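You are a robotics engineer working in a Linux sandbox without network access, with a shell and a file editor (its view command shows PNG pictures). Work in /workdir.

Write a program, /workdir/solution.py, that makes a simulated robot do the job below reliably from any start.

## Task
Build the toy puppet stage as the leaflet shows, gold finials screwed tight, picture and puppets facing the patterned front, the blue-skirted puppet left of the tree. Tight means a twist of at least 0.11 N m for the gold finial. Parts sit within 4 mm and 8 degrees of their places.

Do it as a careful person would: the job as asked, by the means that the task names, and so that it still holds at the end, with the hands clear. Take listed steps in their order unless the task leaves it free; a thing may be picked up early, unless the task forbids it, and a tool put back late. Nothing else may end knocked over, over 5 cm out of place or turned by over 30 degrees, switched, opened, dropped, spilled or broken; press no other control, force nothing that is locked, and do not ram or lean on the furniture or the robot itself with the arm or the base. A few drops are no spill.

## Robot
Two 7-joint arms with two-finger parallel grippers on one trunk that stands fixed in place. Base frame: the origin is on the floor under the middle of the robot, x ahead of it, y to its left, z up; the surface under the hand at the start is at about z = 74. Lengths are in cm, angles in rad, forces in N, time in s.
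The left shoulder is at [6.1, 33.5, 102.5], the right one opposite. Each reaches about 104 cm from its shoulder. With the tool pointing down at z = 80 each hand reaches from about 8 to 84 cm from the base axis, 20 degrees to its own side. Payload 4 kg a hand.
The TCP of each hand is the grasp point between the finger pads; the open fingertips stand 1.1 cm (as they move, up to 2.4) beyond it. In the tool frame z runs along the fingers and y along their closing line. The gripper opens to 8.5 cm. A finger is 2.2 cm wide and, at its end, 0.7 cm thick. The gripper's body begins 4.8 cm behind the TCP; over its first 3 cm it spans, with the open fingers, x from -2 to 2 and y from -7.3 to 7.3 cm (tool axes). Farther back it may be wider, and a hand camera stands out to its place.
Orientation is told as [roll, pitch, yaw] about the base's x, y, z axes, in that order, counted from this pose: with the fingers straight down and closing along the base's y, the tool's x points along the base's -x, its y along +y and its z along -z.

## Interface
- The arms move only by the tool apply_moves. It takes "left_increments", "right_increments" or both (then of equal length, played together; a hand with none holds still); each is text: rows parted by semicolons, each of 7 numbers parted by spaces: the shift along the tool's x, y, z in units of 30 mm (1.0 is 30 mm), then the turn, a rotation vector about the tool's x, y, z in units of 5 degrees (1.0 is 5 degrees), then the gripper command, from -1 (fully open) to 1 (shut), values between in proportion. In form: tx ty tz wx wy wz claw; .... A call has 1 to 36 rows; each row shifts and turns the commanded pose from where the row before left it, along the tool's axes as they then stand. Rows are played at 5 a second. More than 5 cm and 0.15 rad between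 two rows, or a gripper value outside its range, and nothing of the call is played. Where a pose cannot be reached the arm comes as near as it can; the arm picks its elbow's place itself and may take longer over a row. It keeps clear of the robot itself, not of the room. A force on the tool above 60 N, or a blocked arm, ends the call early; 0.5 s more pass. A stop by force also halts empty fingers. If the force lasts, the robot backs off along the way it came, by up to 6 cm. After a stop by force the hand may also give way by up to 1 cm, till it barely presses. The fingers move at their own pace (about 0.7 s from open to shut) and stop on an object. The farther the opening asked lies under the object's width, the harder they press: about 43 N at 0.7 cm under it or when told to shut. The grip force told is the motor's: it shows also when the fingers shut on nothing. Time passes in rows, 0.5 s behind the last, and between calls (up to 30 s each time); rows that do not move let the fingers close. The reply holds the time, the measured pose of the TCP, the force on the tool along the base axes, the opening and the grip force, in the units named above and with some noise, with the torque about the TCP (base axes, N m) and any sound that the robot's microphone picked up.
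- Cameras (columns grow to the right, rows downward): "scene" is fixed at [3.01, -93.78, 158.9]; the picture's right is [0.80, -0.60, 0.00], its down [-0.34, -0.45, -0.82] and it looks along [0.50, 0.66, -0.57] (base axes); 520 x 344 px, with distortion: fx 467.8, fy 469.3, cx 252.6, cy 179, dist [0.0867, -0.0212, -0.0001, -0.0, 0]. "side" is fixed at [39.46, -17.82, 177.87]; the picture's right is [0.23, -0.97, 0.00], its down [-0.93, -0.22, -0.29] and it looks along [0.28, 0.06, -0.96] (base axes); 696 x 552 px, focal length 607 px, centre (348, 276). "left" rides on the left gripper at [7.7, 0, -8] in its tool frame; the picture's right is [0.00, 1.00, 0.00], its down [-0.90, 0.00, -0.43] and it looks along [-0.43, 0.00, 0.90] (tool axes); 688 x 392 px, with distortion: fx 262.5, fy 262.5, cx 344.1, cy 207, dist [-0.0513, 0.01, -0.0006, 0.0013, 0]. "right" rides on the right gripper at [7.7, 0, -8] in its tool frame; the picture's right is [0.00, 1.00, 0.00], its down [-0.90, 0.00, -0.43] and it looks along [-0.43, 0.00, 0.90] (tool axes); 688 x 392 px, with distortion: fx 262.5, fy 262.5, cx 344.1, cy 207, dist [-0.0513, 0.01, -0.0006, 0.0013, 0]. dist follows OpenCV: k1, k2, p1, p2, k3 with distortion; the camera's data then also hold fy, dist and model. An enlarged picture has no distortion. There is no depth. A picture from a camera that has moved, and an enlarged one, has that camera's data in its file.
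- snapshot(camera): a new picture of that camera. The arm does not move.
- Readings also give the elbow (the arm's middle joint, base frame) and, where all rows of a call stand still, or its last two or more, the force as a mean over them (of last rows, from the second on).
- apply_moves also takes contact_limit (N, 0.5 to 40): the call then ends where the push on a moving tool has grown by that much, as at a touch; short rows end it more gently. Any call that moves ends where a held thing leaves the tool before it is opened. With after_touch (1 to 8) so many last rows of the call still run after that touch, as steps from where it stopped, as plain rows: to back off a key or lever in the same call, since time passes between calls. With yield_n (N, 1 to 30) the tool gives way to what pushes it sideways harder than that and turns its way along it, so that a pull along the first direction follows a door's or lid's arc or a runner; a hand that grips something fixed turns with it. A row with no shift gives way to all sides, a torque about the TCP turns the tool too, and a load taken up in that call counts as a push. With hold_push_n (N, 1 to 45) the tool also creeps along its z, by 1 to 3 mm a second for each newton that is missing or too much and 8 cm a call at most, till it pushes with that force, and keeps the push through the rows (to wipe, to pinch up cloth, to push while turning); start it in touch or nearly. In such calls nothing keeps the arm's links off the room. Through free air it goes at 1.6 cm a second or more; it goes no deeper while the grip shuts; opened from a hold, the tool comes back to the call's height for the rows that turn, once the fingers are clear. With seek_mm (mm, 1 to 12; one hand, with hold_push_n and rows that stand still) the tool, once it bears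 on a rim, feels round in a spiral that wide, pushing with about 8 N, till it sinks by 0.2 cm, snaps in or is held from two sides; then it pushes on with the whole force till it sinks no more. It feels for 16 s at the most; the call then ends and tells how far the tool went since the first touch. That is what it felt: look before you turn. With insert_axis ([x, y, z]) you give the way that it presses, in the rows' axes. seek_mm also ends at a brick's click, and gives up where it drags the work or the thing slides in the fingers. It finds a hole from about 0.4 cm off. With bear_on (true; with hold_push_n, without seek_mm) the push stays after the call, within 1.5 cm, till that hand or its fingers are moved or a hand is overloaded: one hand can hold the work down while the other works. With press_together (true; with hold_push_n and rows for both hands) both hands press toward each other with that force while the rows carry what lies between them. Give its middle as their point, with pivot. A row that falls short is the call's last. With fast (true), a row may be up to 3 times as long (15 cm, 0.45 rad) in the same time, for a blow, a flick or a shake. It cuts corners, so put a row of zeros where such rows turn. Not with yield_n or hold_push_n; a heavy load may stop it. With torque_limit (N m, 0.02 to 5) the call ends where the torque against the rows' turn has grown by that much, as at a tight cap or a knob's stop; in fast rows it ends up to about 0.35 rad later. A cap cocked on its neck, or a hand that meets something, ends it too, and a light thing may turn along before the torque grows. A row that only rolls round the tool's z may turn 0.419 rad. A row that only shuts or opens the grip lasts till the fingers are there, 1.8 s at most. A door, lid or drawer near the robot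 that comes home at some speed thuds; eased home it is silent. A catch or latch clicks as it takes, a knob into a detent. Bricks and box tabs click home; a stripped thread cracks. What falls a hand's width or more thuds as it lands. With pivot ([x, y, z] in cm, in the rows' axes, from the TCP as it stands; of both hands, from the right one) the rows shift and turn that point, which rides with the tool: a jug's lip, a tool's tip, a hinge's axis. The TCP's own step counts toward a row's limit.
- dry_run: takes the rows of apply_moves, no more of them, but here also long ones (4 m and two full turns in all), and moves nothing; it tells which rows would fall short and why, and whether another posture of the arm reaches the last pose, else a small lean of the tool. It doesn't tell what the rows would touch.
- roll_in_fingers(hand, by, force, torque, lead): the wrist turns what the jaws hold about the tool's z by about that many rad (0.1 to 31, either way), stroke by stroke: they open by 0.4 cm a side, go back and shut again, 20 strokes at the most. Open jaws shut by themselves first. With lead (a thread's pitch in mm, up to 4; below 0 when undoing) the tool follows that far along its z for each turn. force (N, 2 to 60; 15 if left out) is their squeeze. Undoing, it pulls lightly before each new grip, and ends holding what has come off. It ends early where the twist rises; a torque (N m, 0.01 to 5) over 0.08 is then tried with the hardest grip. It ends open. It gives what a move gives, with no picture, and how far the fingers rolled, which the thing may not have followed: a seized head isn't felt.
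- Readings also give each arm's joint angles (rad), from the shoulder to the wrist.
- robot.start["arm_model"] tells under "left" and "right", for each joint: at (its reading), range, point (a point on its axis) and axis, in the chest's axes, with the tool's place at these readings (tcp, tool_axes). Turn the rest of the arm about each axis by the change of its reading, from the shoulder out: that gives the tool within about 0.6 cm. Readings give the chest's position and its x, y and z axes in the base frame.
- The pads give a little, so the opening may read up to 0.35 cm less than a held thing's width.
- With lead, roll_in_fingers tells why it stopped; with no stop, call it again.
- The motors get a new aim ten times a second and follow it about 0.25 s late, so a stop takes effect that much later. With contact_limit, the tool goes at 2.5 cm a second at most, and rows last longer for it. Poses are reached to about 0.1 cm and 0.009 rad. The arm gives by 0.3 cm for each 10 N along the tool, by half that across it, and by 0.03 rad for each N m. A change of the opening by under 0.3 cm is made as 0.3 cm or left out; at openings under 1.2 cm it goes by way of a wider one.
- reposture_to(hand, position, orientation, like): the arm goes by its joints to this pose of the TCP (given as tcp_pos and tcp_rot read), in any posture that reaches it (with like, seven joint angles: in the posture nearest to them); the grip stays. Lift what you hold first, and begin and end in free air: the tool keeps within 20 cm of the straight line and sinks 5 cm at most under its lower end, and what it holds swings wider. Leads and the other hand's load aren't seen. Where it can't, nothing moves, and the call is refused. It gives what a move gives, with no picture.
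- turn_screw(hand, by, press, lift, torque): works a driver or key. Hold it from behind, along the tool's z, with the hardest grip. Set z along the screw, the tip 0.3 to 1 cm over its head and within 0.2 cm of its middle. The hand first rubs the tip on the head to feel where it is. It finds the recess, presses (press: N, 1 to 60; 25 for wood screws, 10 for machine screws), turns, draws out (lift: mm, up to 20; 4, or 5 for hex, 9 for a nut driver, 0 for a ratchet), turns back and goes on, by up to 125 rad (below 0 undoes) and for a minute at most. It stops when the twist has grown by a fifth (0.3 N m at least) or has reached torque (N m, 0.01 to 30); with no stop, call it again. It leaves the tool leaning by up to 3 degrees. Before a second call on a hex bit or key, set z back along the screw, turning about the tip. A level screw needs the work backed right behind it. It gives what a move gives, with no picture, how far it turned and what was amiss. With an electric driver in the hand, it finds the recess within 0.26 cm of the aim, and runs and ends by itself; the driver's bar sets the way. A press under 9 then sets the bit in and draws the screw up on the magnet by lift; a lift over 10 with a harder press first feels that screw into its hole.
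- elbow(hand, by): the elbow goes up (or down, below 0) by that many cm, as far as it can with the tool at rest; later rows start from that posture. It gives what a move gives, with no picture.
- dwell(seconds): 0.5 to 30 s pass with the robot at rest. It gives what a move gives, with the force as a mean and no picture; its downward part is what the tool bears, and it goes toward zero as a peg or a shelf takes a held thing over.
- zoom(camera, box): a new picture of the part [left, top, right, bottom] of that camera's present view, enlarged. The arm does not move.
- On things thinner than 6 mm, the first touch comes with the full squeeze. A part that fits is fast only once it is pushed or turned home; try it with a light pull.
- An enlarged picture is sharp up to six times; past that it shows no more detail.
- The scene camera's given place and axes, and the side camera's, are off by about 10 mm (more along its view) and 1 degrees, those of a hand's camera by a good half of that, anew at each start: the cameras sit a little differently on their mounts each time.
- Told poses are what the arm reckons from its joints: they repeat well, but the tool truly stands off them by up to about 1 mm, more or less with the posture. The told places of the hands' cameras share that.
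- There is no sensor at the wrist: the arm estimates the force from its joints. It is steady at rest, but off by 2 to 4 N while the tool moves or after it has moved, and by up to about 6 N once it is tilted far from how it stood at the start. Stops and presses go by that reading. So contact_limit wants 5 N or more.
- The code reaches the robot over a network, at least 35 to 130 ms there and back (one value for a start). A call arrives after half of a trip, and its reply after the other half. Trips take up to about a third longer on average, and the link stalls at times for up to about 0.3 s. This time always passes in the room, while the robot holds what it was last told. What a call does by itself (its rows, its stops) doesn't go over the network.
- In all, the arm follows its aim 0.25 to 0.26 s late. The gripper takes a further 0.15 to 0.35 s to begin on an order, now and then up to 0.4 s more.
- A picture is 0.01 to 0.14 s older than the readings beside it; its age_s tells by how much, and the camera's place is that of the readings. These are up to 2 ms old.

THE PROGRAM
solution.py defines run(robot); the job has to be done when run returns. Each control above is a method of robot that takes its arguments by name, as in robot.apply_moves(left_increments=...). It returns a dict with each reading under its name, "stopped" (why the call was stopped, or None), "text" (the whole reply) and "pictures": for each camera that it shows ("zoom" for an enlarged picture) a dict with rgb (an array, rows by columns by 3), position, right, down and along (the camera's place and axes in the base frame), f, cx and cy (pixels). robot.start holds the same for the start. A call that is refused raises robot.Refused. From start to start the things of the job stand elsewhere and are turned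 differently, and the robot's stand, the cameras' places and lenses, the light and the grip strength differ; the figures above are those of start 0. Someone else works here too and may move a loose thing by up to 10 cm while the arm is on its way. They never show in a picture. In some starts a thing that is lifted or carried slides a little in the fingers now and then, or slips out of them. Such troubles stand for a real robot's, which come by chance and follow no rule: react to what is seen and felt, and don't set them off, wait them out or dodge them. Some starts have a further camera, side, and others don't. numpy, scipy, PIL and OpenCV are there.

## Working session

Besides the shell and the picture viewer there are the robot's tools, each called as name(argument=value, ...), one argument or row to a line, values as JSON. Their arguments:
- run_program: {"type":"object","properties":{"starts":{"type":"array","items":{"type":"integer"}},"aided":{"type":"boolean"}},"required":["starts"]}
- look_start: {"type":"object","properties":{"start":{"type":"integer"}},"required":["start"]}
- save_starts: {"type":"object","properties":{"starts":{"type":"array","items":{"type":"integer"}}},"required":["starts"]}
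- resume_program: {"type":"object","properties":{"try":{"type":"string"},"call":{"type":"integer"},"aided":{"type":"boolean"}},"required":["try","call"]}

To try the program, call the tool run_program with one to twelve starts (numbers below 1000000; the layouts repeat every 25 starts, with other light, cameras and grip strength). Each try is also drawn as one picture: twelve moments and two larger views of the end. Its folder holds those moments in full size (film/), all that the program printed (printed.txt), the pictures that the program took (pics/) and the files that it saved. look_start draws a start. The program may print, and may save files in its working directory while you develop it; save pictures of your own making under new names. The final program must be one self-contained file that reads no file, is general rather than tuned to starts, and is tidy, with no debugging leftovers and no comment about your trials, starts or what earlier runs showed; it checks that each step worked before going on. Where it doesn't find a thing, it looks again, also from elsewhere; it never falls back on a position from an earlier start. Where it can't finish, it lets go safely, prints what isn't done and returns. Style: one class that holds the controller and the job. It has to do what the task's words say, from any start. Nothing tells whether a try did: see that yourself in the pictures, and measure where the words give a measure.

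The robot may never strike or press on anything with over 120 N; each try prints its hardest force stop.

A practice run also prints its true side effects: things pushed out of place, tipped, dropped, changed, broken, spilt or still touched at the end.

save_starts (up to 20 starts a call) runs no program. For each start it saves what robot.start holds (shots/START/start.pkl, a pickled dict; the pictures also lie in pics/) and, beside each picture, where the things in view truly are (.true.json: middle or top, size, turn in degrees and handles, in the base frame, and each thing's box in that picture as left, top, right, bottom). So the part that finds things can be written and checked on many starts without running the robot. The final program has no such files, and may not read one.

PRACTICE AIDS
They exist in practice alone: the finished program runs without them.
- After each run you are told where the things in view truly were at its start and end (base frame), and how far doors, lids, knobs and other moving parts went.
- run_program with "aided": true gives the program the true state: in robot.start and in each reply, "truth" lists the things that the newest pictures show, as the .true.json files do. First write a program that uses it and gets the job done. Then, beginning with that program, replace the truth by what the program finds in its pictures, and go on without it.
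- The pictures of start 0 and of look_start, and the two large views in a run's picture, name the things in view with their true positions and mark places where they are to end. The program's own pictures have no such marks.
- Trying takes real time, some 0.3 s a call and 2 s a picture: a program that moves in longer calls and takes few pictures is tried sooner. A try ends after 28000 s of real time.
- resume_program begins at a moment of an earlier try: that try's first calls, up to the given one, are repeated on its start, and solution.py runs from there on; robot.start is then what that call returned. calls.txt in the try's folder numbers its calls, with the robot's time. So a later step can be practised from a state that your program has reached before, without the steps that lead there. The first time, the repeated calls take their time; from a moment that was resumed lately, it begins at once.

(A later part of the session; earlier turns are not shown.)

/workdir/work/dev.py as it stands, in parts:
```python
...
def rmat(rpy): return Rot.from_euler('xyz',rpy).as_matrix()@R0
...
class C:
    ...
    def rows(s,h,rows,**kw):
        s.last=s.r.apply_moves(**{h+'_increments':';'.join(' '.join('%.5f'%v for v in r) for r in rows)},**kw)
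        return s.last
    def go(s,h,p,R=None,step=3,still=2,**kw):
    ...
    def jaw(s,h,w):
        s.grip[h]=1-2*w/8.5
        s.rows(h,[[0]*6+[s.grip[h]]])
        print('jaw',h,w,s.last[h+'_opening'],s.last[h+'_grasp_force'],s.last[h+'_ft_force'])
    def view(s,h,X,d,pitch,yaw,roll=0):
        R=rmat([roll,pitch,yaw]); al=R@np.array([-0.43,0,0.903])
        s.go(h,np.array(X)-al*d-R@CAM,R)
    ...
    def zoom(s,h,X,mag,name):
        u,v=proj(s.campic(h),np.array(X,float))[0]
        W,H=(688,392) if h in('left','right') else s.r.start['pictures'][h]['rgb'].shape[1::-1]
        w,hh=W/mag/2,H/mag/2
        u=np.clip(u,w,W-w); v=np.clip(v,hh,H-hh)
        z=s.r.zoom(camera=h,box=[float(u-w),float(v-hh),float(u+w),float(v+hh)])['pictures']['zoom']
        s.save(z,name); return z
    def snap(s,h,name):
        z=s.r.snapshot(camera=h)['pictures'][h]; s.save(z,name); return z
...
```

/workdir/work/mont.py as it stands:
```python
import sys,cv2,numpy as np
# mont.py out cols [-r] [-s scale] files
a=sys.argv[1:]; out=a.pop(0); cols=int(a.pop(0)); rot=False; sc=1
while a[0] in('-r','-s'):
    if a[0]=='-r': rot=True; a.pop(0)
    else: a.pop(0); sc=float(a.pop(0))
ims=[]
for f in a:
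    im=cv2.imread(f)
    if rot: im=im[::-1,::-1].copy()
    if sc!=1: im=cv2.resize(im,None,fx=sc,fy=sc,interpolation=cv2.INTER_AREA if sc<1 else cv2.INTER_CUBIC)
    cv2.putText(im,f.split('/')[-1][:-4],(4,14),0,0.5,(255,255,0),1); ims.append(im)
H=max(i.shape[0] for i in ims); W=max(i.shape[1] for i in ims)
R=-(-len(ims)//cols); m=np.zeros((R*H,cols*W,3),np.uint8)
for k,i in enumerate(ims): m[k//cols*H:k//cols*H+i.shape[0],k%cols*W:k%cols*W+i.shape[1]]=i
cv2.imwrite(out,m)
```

View /workdir/work/m.png

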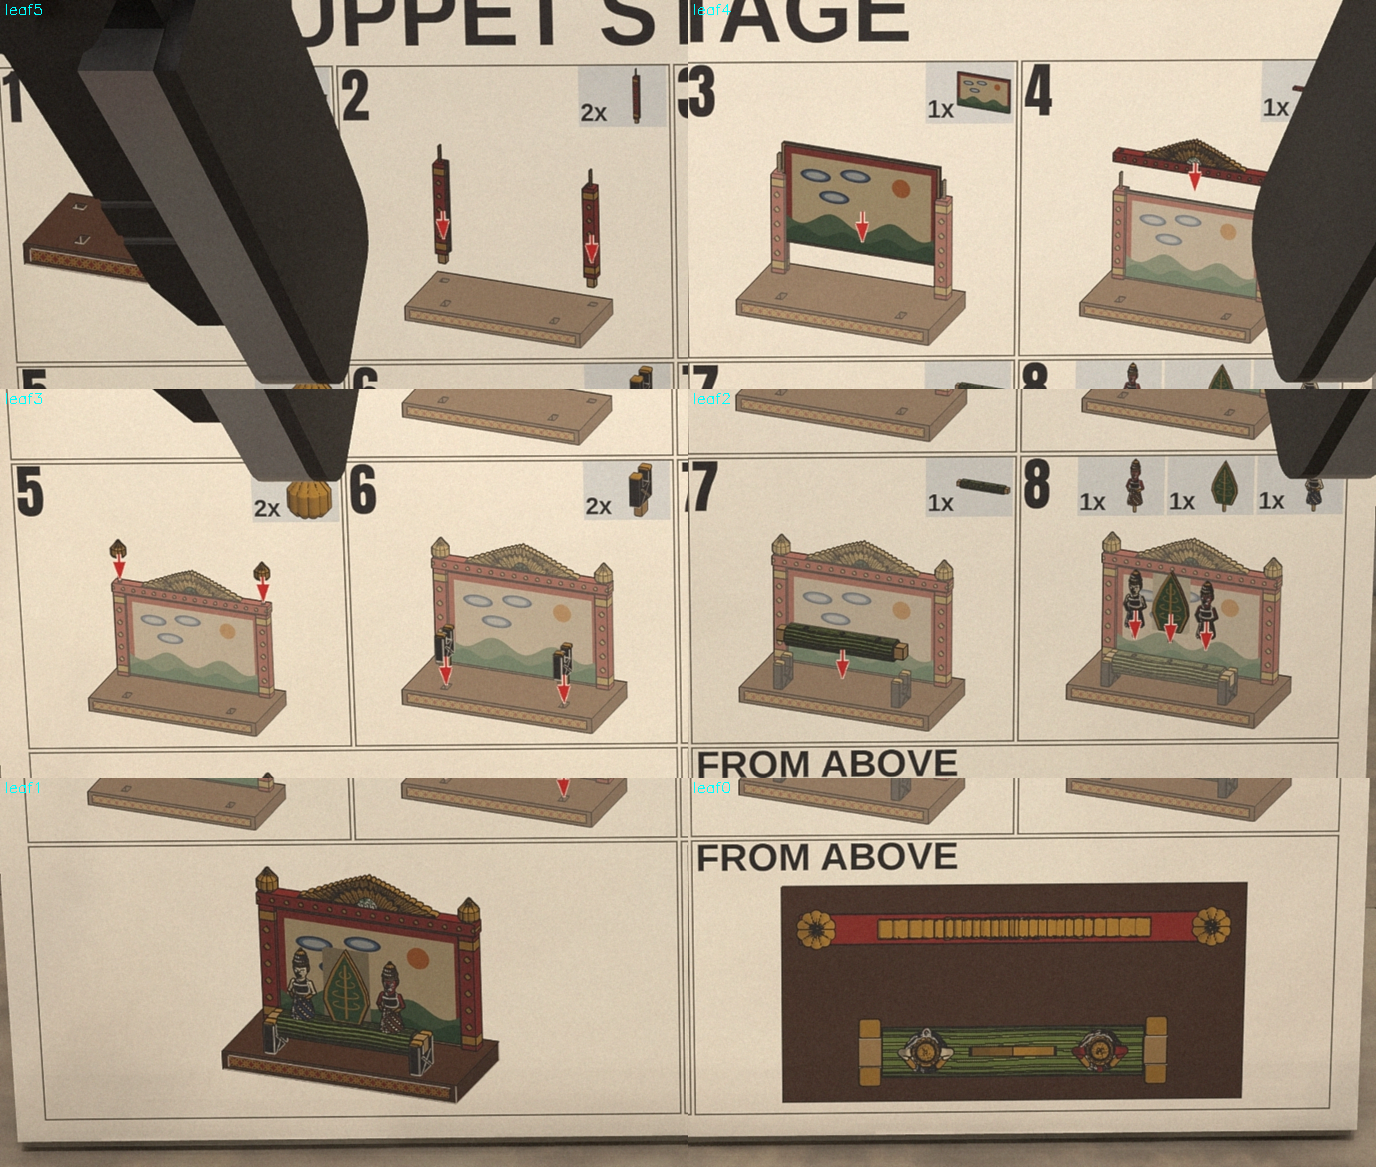

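View /workdir/work/m2.png

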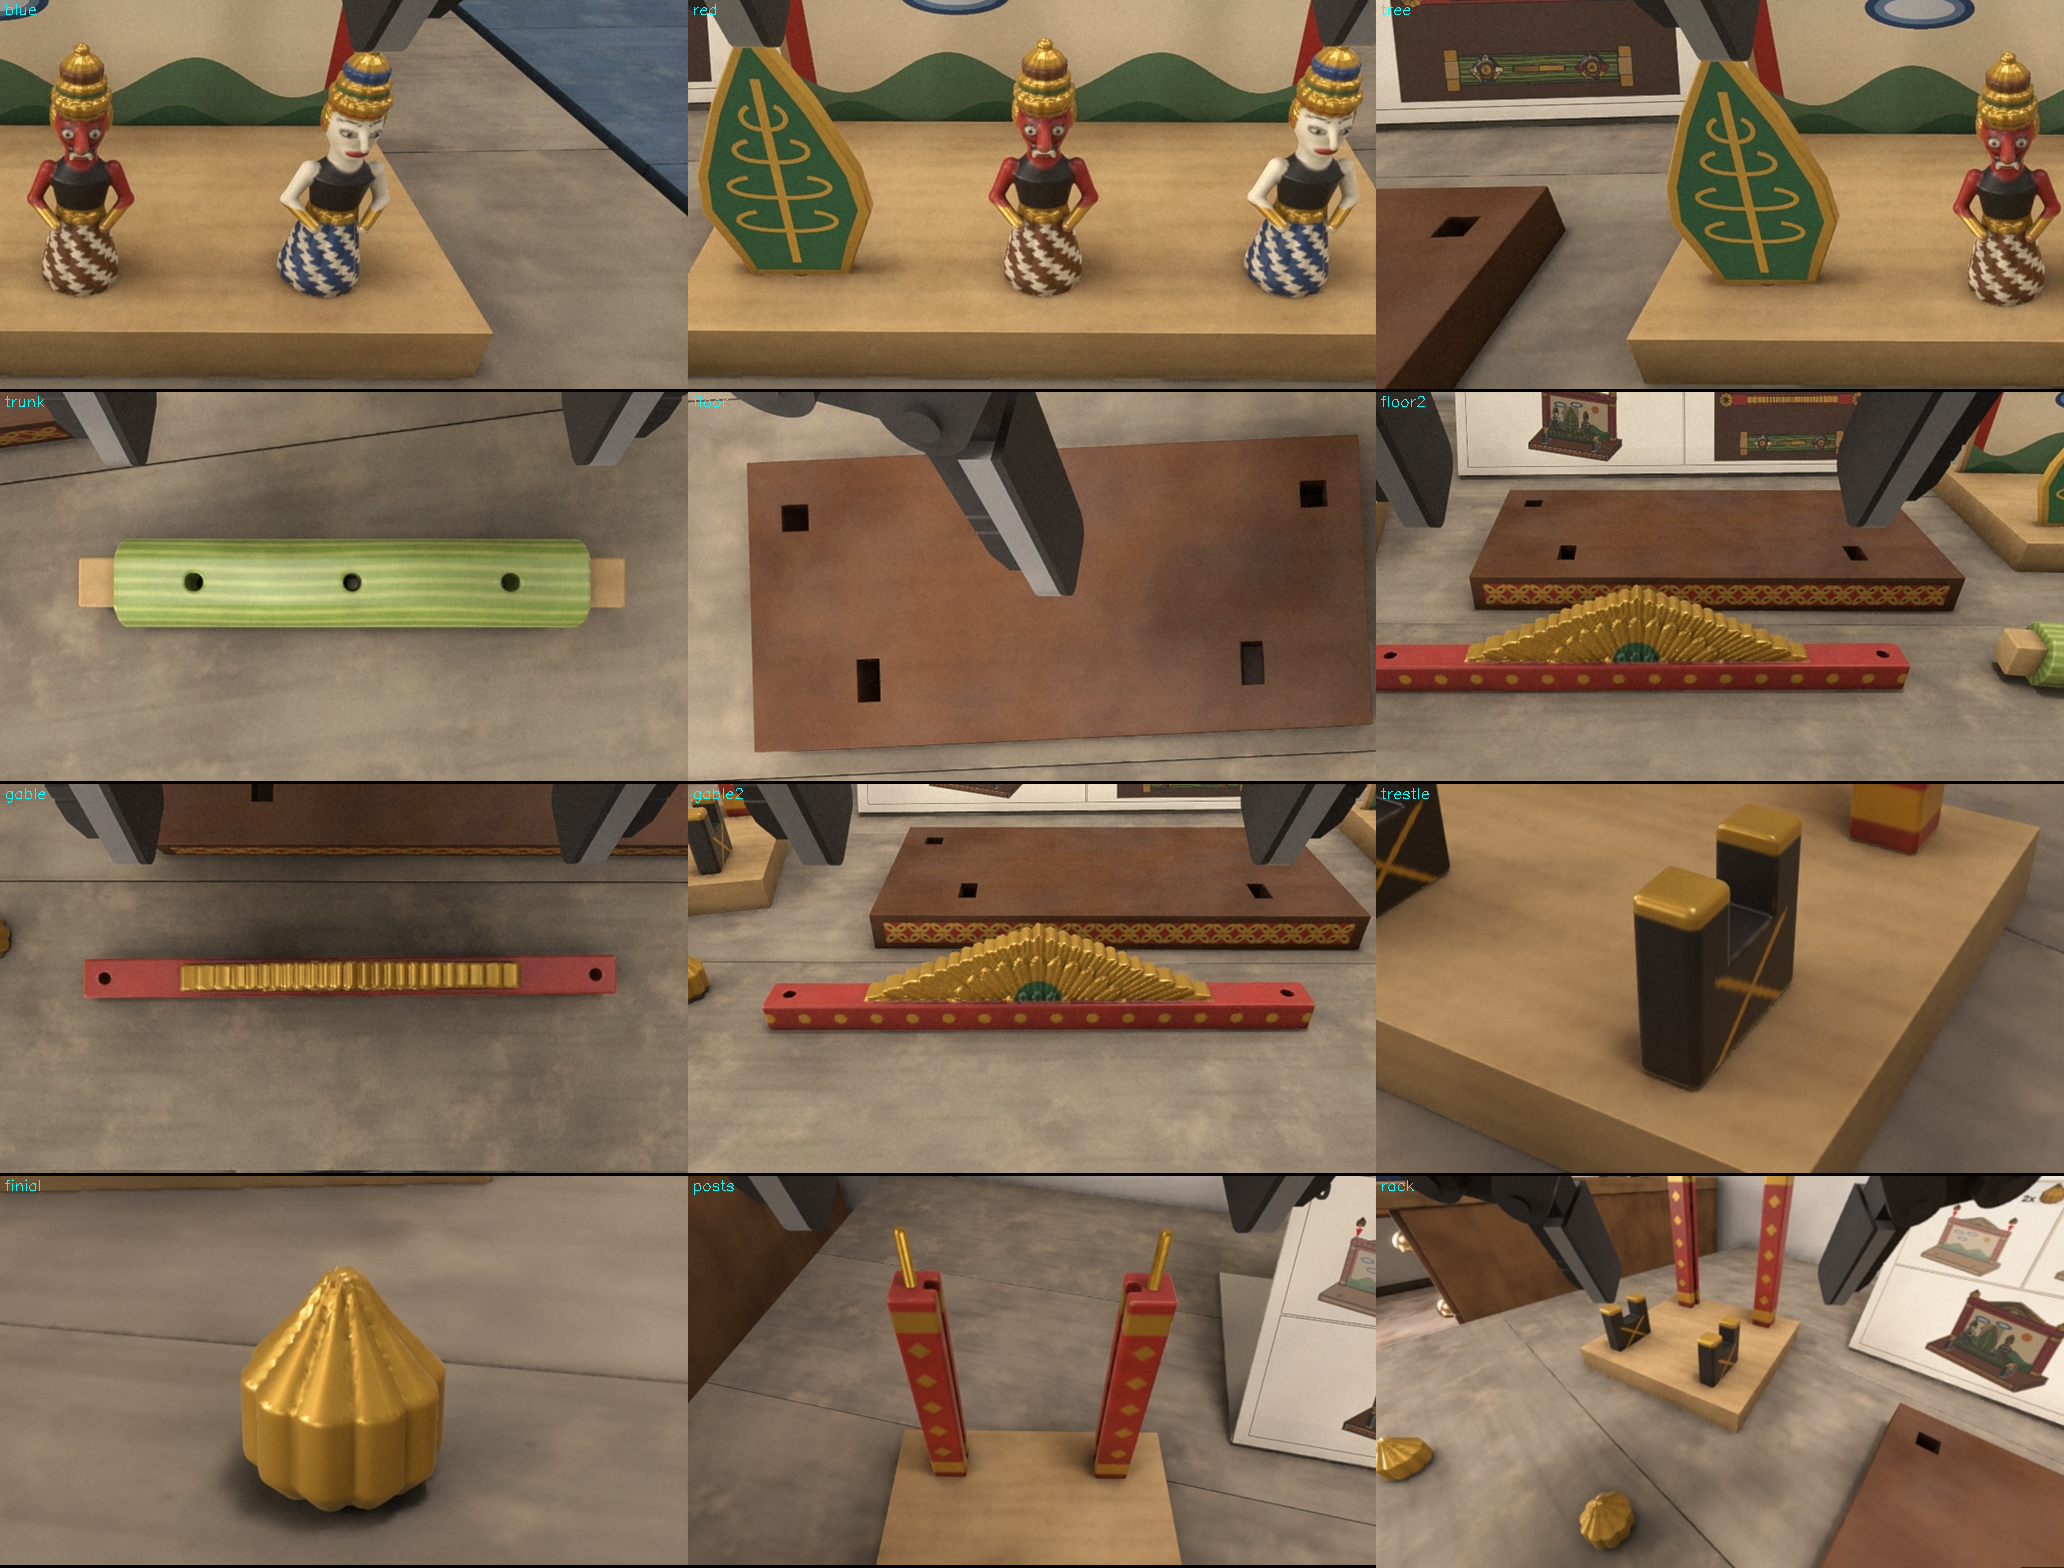

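```bash
cd /workdir; cat > solution.py <<'E'
import sys,os,time; sys.path.insert(0,'/workdir/work')
from dev import *
def run(robot):
    c=C(robot); t0=time.time()
    c.go('left',[45,35,108],rmat([0,0,0]))
    c.go('right',[60,-20,95],rmat([0,0,0]))
    for i in range(4):
        c.rows('right',[[0]*6+[-1]]); print('zero',c.last['time'],c.last['right_tcp_pos'],c.last['right_tcp_rot'],c.last['right_ft_force'],c.last['right_torque'])
    for i in range(6):
        c.rows('right',[[0.03/3,0,0,0,0,0,-1]]); print('x.03',c.last['time'],c.last['right_tcp_pos'],c.last['right_tcp_rot'],c.last['right_ft_force'],c.last['right_torque'])
    for i in range(6):
        c.rows('right',[[-0.03/3,0,0,0,0,0,-1]]); print('x-.03',c.last['time'],c.last['right_tcp_pos'],c.last['right_tcp_rot'],c.last['right_ft_force'],c.last['right_torque'])
    for i in range(4):
        c.rows('right',[[0,1,0,0,0,0,-1]]); print('y3',c.last['time'],c.last['right_tcp_pos'],c.last['right_tcp_rot'],c.last['right_ft_force'],c.last['right_torque'])
    for i in range(3):
        c.last=robot.dwell(seconds=0.5); print('dwell',c.last['time'],c.last['right_tcp_pos'],c.last['right_tcp_rot'],c.last['right_ft_force'],c.last['right_torque'])
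    print(c.last['text'])
    print(robot.dry_run(right_increments='-8 0 0 0 0 0 -1;0 0 0 0 0 20 -1'))
    F=[67.5,-11,76.4]
    k=0
    for h,views in(('right',[(28,0,0),(28,-0.4,0),(26,0.1,-0.8),(26,0,-1.57),(26,0.2,-2.3),(26,0.43,-3.14),(26,0.8,-3.14)]),('left',[(28,-0.15,0),(28,-0.5,-0.5),(26,-0.3,0.5),(28,0.6,3.14),(26,0.8,2.5)])):
        if h=='left':
            c.go('right',[45,-40,105],rmat([0,0,-1.6]))
        for d,p,y in views:
            if h=='left' and y>3: c.go('left',[50,10,105],rmat([0,0,1.6]))
            c.view(h,F,d,p,y); c.snap(h,f'cal{k}_0'); c.zoom(h,F,2.0,f'cal{k}_1'); print(c.last[h+'_joint angles']); k+=1
    print(time.time()-t0)
    c.go('left',[52,15,105],rmat([0,0,1.6]))
    c.go('left',[55,15,98],rmat([0,0,0]))
    c.go('right',[50,-25,100],rmat([0,0,0]))
    c.go('right',[52,-15,102],rmat([0.9,0,0]))
    c.view('right',[53,15,106],38,-1.0,1.2); c.snap('right','hand0'); c.zoom('right',[53,15,106],1.6,'hand1')
    for w in (8.5,4,2,0):
        c.jaw('left',w); c.snap('left',f'fing{w}'); c.zoom('right',[55,15,100],4,f'hand_w{w}')
    print(time.time()-t0)
E
```

```text
(no output)
```

run_program(
  starts=[0],
  aided=true,
)

```text
start 0: the program ran to its end; ended at 86 s after 83 calls; force stops 0; side effects: none; picture: runs/005_start0/film.png
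truly, at the start (base frame, cm): stage floor middle [67.5, -11.0, 75.2], turned -99.0 degrees; grooved stage post middle [82.1, 26.4, 84.2], turned -86.0 degrees; black trestle middle [72.1, 25.8, 77.4], turned -86.0 degrees; grooved stage post middle [82.7, 16.4, 84.2], turned 94.0 degrees; black trestle middle [72.7, 15.8, 77.4], turned -86.0 degrees; painted backdrop middle [73.1, -47.1, 81.8], turned -101.0 degrees; carved gable middle [54.9, -4.1, 76.7], turned -99.0 degrees; green banana trunk middle [49.6, -32.6, 75.4], turned -107.0 degrees; blue-skirted little puppet middle [61.1, -52.9, 79.7], turned -101.0 degrees; leaf-shaped tree middle [64.4, -36.2, 80.0], turned -101.0 degrees; red-faced little puppet middle [62.6, -44.5, 79.7], turned -101.0 degrees; gold finial middle [54.9, 29.1, 75.5], turned -133.0 degrees; gold finial middle [60.1, 14.7, 75.5], turned -102.0 degrees
truly, at the end (base frame, cm): stage floor middle [67.5, -11.0, 75.2], turned -99.0 degrees; grooved stage post middle [82.1, 26.4, 84.2], turned -86.0 degrees; black trestle middle [72.1, 25.8, 77.4], turned -86.0 degrees; grooved stage post middle [82.7, 16.4, 84.2], turned 94.0 degrees; black trestle middle [72.7, 15.8, 77.4], turned -86.0 degrees; painted backdrop middle [73.1, -47.1, 81.8], turned -101.0 degrees; carved gable middle [54.9, -4.1, 76.7], turned -99.0 degrees; green banana trunk middle [49.6, -32.6, 75.4], turned -107.0 degrees; blue-skirted little puppet middle [61.1, -52.9, 79.7], turned -101.0 degrees; leaf-shaped tree middle [64.4, -36.2, 80.0], turned -101.0 degrees; red-faced little puppet middle [62.6, -44.5, 79.7], turned -101.0 degrees; gold finial middle [54.9, 29.1, 75.5], turned -133.0 degrees; gold finial middle [60.1, 14.7, 75.5], turned -102.0 degrees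; post holder middle [76.9, 21.1, 75.1], turned -86.0 degrees
008] None [-0.5, -1.5, 1.3] 8.53 
[0.134, 0.581, -0.571, 1.74, 0.84, 0.723, 1.974]
right [66.16 -9.62 92.15] -> [66.23, -9.6, 91.99] [0.0, 0.103, -0.803] None [-0.7, -1.1, 0.9] 8.53 
[0.168, 1.023, -0.548, 0.7, 0.363, 1.529, 1.836]
right [67.5  -7.52 91.88] -> [67.43, -7.47, 91.95] [0.006, -0.005, -1.567] None [-0.7, 0.3, 1.4] 8.53 
[0.293, 1.014, -0.36, 0.66, 0.311, 1.499, 1.063]
right [ 67.72 -10.75  92.26] -> [67.73, -10.8, 92.27] [-0.005, 0.2, -2.304] None [-1.1, -1.1, 1.1] 8.53 
[0.164, 0.824, -0.288, 1.054, 0.124, 1.11, 0.45]
right [ 64.21 -11.01  91.92] -> [64.2, -10.98, 91.93] [-0.002, 0.431, -3.135] None [-0.3, -0.4, 1.2] 8.53 
[0.534, 0.602, 0.14, 1.543, 0.164, 0.611, -0.543]
right [ 58.82 -11.01  89.68] -> [58.85, -10.99, 89.64] [0.005, 0.798, -3.138] None [-0.6, -2.2, 1.6] 8.53 
[1.21, 0.679, 0.853, 2.086, 0.304, -0.124, -0.972]
right [ 45. -40. 105.] -> [44.89, -40.03, 105.02] [-0.002, 0.006, -1.606] None [0.1, -0.1, 1.8] 8.53 
left [ 60.63 -11.    92.84] -> [60.72, -11.03, 92.86] [-0.001, -0.147, 0.002] None [-0.5, -1.1, -1.1] 8.53 
[0.593, 1.038, -0.478, 0.618, 0.52, 1.447, 2.267]
left [56.89 -5.2  89.49] -> [56.9, -5.2, 89.41] [0.002, -0.501, -0.504] None [0.3, -0.1, 0.4] 8.53 
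[0.393, 0.684, -0.469, 1.618, 0.836, 0.527, 2.29]
left [ 60.57 -14.79  90.16] -> [60.56, -14.8, 90.22] [0.0, -0.304, 0.498] None [0.2, -0.2, -0.5] 8.53 
[0.796, 1.164, -0.258, 0.408, 0.536, 1.529, 1.74]
left [ 50.  10. 105.] -> [49.89, 10.02, 104.92] [0.0, 0.003, 1.6] None [1.6, -2.1, -0.1] 8.53 
left [ 61.32 -10.99  93.12] -> [61.41, -10.98, 93.15] [0.003, 0.599, -3.14] None [0.5, -1.5, -0.5] 8.53 
[1.077, 0.806, 0.438, 1.246, 0.176, 0.723, -0.939]
left [60.55 -5.81 89.68] -> [60.58, -5.82, 89.69] [0.0, 0.801, 2.506] None [0.3, 0.2, 0.1] 8.53 
[0.675, 0.648, 0.101, 1.833, 0.468, -0.157, -0.478]
71.2878007888794
left [ 52.  15. 105.] -> [52.06, 15.07, 105.0] [0.003, -0.002, 1.597] None [0.5, -2.3, 0.6] 8.53 
left [55. 15. 98.] -> [55.04, 14.99, 97.92] [0.0, 0.0, -0.005] None [0.4, -1.3, 0.4] 8.53 
right [ 50. -25. 100.] -> [49.97, -24.98, 99.88] [-0.002, 0.0, 0.002] None [-0.3, -1.5, 1.1] 8.53 
right [ 52. -15. 102.] -> [52.05, -15.05, 102.06] [0.895, 0.0, 0.0] None [-2.2, -2.0, 2.4] 8.53 
right [ 43.28  -9.99 112.95] -> [43.18, -10.04, 112.96] [-0.002, -1.002, 1.203] None [-2.8, -2.8, 1.6] 8.53 
jaw left 8.5 8.53 0.1 [-0.2, -0.5, -0.5]
jaw left 4 4.0 0.1 [-0.3, -0.5, -0.4]
jaw left 2 2.0 0.1 [-0.4, -0.5, -0.4]
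jaw left 0 0.0 32.5 [0.0, -0.6, -0.2]
96.63631224632263
```

```bash
cd /workdir; cat runs/005_start0/printed.txt | head -90
```

```text
left [ 45.  35. 108.] -> [45.01, 35.05, 108.05] [0.0, 0.0, -0.002] None [0.7, -0.3, -1.0] 8.53 
right [ 60. -20.  95.] -> [60.0, -19.99, 94.95] [0.0, -0.002, -0.002] None [-0.2, -1.9, 1.0] 8.53 
zero 6.0 [59.99, -19.98, 94.96] [0.002, -0.002, -0.002] [-0.2, -1.9, 1.0] [0.07, -0.04, 0.07]
zero 6.8 [59.99, -19.97, 94.96] [0.002, -0.002, -0.002] [-0.2, -1.9, 1.0] [0.07, -0.05, 0.07]
zero 7.5 [59.99, -19.97, 94.95] [0.002, -0.002, -0.002] [-0.2, -1.9, 0.9] [0.07, -0.06, 0.06]
zero 8.3 [59.99, -19.97, 94.96] [0.002, -0.002, -0.002] [-0.2, -1.9, 1.0] [0.08, -0.05, 0.06]
x.03 9.1 [59.99, -19.98, 94.96] [0.002, -0.002, -0.002] [-0.2, -1.9, 1.0] [0.08, -0.05, 0.07]
x.03 9.8 [59.99, -19.98, 94.96] [0.002, -0.002, -0.002] [-0.2, -1.9, 0.9] [0.07, -0.05, 0.07]
x.03 10.6 [59.95, -19.93, 94.95] [0.002, -0.002, -0.002] [0.1, -1.8, 0.7] [0.05, 0.03, 0.03]
x.03 11.5 [59.87, -20.02, 94.97] [0.002, -0.002, -0.002] [0.2, -1.5, 0.5] [-0.02, 0.07, 0.04]
x.03 12.2 [59.87, -20.01, 94.97] [0.002, -0.002, -0.002] [0.2, -1.5, 0.4] [-0.03, 0.07, 0.04]
x.03 13.0 [59.87, -20.01, 94.97] [0.002, -0.002, -0.002] [0.1, -1.5, 0.5] [-0.03, 0.06, 0.04]
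x-.03 13.7 [59.87, -20.01, 94.97] [0.002, -0.002, -0.002] [0.0, -1.5, 0.5] [-0.04, 0.05, 0.04]
x-.03 14.5 [59.87, -20.01, 94.97] [0.002, -0.002, -0.002] [0.1, -1.5, 0.5] [-0.03, 0.07, 0.03]
x-.03 15.3 [59.87, -20.01, 94.97] [0.002, -0.002, -0.002] [0.1, -1.6, 0.5] [-0.02, 0.07, 0.04]
x-.03 16.1 [59.93, -19.94, 94.95] [0.002, -0.002, -0.002] [-0.1, -1.7, 0.5] [-0.05, 0.01, 0.05]
x-.03 16.8 [60.02, -20.01, 94.95] [0.002, -0.002, -0.002] [0.1, -1.7, 0.6] [-0.1, 0.02, 0.12]
x-.03 17.6 [60.02, -20.0, 94.94] [0.002, -0.002, -0.002] [0.1, -1.7, 0.6] [-0.11, 0.01, 0.12]
y3 18.3 [59.98, -17.05, 94.94] [-0.002, 0.0, -0.003] [-0.9, -1.5, 0.6] [-0.12, -0.16, -0.04]
y3 19.2 [60.0, -14.03, 94.97] [0.0, 0.0, -0.002] [-0.2, -0.8, 1.8] [-0.04, -0.03, 0.01]
y3 20.0 [59.95, -11.03, 94.98] [-0.002, 0.0, -0.002] [0.8, -0.5, 1.3] [-0.13, 0.11, -0.11]
y3 20.9 [59.97, -7.9, 94.92] [0.002, 0.0, -0.002] [0.2, -0.3, 2.0] [-0.21, 0.21, -0.18]
dwell 22.0 [59.99, -7.95, 94.94] [0.002, -0.002, -0.002] [0.2, -0.5, 2.0] [-0.19, 0.22, -0.16]
dwell 23.0 [59.99, -7.95, 94.93] [0.002, -0.002, -0.002] [0.2, -0.6, 1.9] [-0.18, 0.21, -0.17]
dwell 24.1 [59.99, -7.95, 94.93] [0.002, -0.002, -0.002] [0.3, -0.5, 2.0] [-0.18, 0.22, -0.17]
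time: 24.1
left_tcp_pos: [45.0, 35.07, 108.05]
left_tcp_rot: [0.0, 0.002, -0.002]
left_ft_force: [1.1, -0.6, -0.3]
left_mean force: [1.02, -0.65, -0.12]
left_torque: [0.15, 0.03, -0.26]
left_opening: 8.53
left_grasp_force: 0.0
left_joint angles: [-0.513, 0.239, -0.59, 1.517, 0.133, 1.428, 3.061]
left_elbow: [14.1, 38.3, 143.4]
right_tcp_pos: [59.99, -7.95, 94.93]
right_tcp_rot: [0.002, -0.002, -0.002]
right_ft_force: [0.3, -0.5, 2.0]
right_mean force: [0.24, -0.54, 2.03]
right_torque: [-0.18, 0.22, -0.17]
right_opening: 8.53
right_grasp_force: 0.0
right_joint angles: [0.134, 0.859, -0.719, 1.028, 0.529, 1.419, 2.398]
right_elbow: [37.41, -29.49, 130.31]
chest position: [0.0, -0.0, 102.48]
chest axes: [[1.0, 0.0, 0.0], [0.0, 1.0, 0.0], [0.0, 0.0, 1.0]]
{'stopped': None, 'text': 'right hand would fall short: row 1, 2 (row 1: joint 4 at its end (1 is at the shoulder); short by 12.9 cm and 0.0 rad; no clear posture reaches the last pose from here)', 'right hand would fall short': 'row 1, 2 (row 1: joint 4 at its end (1 is at the shoulder); short by 12.9 cm and 0.0 rad; no clear posture reaches the last pose from here)', 'truth': [{'name': 'stage floor', 'centre': [67.5, -11.0, 75.2], 'size': [29.6, 14.0, 2.4], 'yaw': -99.0, 'tilt': 0, 'foot_top_z': [74.0, 76.4]}, {'name': 'grooved stage post', 'centre': [82.1, 26.4, 84.2], 'size': [2.0, 2.0, 19.5], 'yaw': -86.0, 'tilt': 0, 'foot_top_z': [74.5, 94.0]}, {'name': 'black trestle', 'centre': [72.1, 25.8, 77.4], 'size': [1.4, 4.4, 5.9], 'yaw': -86.0, 'tilt': 0, 'foot_top_z': [74.5, 80.4]}, {'name': 'grooved stage post', 'centre': [82.7, 16.4, 84.2], 'size': [2.0, 2.0, 19.5], 'yaw': 94.0, 'tilt': 0, 'foot_top_z': [74.5, 94.0]}, {'name': 'black trestle', 'centre': [72.7, 15.8, 77.4], 'size': [1.4, 4.4, 5.9], 'yaw': -86.0, 'tilt': 0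, 'foot_top_z': [74.5, 80.4]}, {'name': 'painted backdrop', 'centre': [73.1, -47.1, 81.8], 'size': [24.1, 0.5, 14.8], 'yaw': -101.0, 'tilt': 0, 'foot_top_z': [74.4, 89.2]}, {'name': 'carved gable', 'centre': [54.9, -4.1, 76.7], 'size': [27.4, 2.0, 5.4], 'yaw': -99.0, 'tilt': 0, 'foot_top_z': [74.0, 79.4]}, {'name': 'green banana trunk', 'centre': [49.6, -32.6, 75.4], 'size': [19.8, 3.3, 2.8], 'yaw': -107.0, 'tilt': 0, 'foot_top_z': [74.0, 76.8]}, {'name': 'blue-skirted little puppet', 'centre': [61.1, -52.9, 79.7], 'size': [3.5, 3.0, 10.6], 'yaw': -101.0, 'tilt': 0, 'foot_top_z': [74.4, 85.0]}, {'name': 'leaf-shaped tree', 'centre': [64.4, -36.2, 80.0], 'size': [5.6, 0.6, 11.2], 'yaw': -101.0, 'tilt': 0, 'foot_top_z': [74.4, 85.6]}, {'name': 'red-faced little puppet', 'centre': [62.6, -44.5, 79.7], 'size': [3.5, 2.8, 10.6], 'yaw': -101.0, 'tilt': 0, 'foot_top_z': [74.4, 85.0]}, {'name': 'gold finial', 'centre': [54.9, 29.1, 75.5], 'size': [2.6, 2.6, 2.9], 'yaw': -133.0, 'tilt': 0, 'foot_top_z': [74.0, 76.9]}, {'name': 'gold finial', 'centre': [60.1, 14.7, 75.5], 'size': [2.6, 2.6, 2.9], 'yaw': -102.0, 'tilt': 0, 'foot_top_z': [74.0, 76.9]}, {'name': 'stage leaflet', 'centre': [92.9, -14.6, 87.3], 'size': [42.0, 19.3, 26.5], 'yaw': -98.0, 'tilt': 0, 'foot_top_z': [74.0, 100.5]}, {'name': 'post holder', 'centre': [76.9, 21.1, 75.1], 'size': [17.0, 16.0, 2.2], 'yaw': -86.0, 'tilt': 0, 'foot_top_z': [74.0, 76.2]}, {'name': 'figure holder', 'centre': [67.2, -45.9, 75.1], 'size': [26.0, 15.5, 2.2], 'yaw': -101.0, 'tilt': 0, 'foot_top_z': [74.0, 76.2]}], 'pictures': {}}
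right [ 63.16 -11.    93.68] -> [63.22, -11.05, 93.72] [0.002, -0.002, -0.002] None [-0.3, -0.1, 1.8] 8.53 
[0.093, 0.909, -0.707, 0.958, 0.543, 1.431, 2.482]
right [ 56.77 -11.    90.63] -> [56.74, -11.03, 90.72] [-0.006, -0.396, 0.008] None [-0.5, -1.5, 1.3] 8.53 
[0.134, 0.581, -0.571, 1.74, 0.84, 0.723, 1.974]
right [66.16 -9.62 92.15] -> [66.23, -9.6, 91.99] [0.0, 0.103, -0.803] None [-0.7, -1.1, 0.9] 8.53 
[0.168, 1.023, -0.548, 0.7, 0.363, 1.529, 1.836]
right [67.5  -7.52 91.88] -> [67.43, -7.47, 91.95] [0.006, -0.005, -1.567] None [-0.7, 0.3, 1.4] 8.53 
[0.293, 1.014, -0.36, 0.66, 0.311, 1.499, 1.063]
right [ 67.72 -10.75  92.26] -> [67.73, -10.8, 92.27] [-0.005, 0.2, -2.304] None [-1.1, -1.1, 1.1] 8.53 
[0.164, 0.824, -0.288, 1.054, 0.124, 1.11, 0.45]
right [ 64.21 -11.01  91.92] -> [64.2, -10.98, 91.93] [-0.002, 0.431, -3.135] None [-0.3, -0.4, 1.2] 8.53 
[0.534, 0.602, 0.14, 1.543, 0.164, 0.611, -0.543]
right [ 58.82 -11.01  89.68] -> [58.85, -10.99, 89.64] [0.005, 0.798, -3.138] None [-0.6, -2.2, 1.6] 8.53 
[1.21, 0.679, 0.853, 2.086, 0.304, -0.124, -0.972]
right [ 45. -40. 105.] -> [44.89, -40.03, 105.02] [-0.002, 0.006, -1.606] None [0.1, -0.1, 1.8] 8.53 
left [ 60.63 -11.    92.84] -> [60.72, -11.03, 92.86] [-0.001, -0.147, 0.002] None [-0.5, -1.1, -1.1] 8.53 
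[0.593, 1.038, -0.478, 0.618, 0.52, 1.447, 2.267]
left [56.89 -5.2  89.49] -> [56.9, -5.2, 89.41] [0.002, -0.501, -0.504] None [0.3, -0.1, 0.4] 8.53 
[0.393, 0.684, -0.469, 1.618, 0.836, 0.527, 2.29]
left [ 60.57 -14.79  90.16] -> [60.56, -14.8, 90.22] [0.0, -0.304, 0.498] None [0.2, -0.2, -0.5] 8.53 
[0.796, 1.164, -0.258, 0.408, 0.536, 1.529, 1.74]
left [ 50.  10. 105.] -> [49.89, 10.02, 104.92] [0.0, 0.003, 1.6] None [1.6, -2.1, -0.1] 8.53 
left [ 61.32 -10.99  93.12] -> [61.41, -10.98, 93.15] [0.003, 0.599, -3.14] None [0.5, -1.5, -0.5] 8.53 
[1.077, 0.806, 0.438, 1.246, 0.176, 0.723, -0.939]
left [60.55 -5.81 89.68] -> [60.58, -5.82, 89.69] [0.0, 0.801, 2.506] None [0.3, 0.2, 0.1] 8.53 
[0.675, 0.648, 0.101, 1.833, 0.468, -0.157, -0.478]
71.2878007888794
left [ 52.  15. 105.] -> [52.06, 15.07, 105.0] [0.003, -0.002, 1.597] None [0.5, -2.3, 0.6] 8.53 
left [55. 15. 98.] -> [55.04, 14.99, 97.92] [0.0, 0.0, -0.005] None [0.4, -1.3, 0.4] 8.53 
right [ 50. -25. 100.] -> [49.97, -24.98, 99.88] [-0.002, 0.0, 0.002] None [-0.3, -1.5, 1.1] 8.53 
right [ 52. -15. 102.] -> [52.05, -15.05, 102.06] [0.895, 0.0, 0.0] None [-2.2, -2.0, 2.4] 8.53 
right [ 43.28  -9.99 112.95] -> [43.18, -10.04, 112.96] [-0.002, -1.002, 1.203] None [-2.8, -2.8, 1.6] 8.53 
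jaw left 8.5 8.53 0.1 [-0.2, -0.5, -0.5]
jaw left 4 4.0 0.1 [-0.3, -0.5, -0.4]
jaw left 2 2.0 0.1 [-0.4, -0.5, -0.4]
jaw left 0 0.0 32.5 [0.0, -0.6, -0.2]
96.63631224632263
```

```bash
cd /workdir/runs/005_start0; python3 ../../work/mont.py /workdir/work/m.png 3 -r hand0.png hand1.png hand_w8.5.png hand_w4.png hand_w2.png hand_w0.png fing8.5.png fing2.png fing0.png
```

```text
(no output)
```

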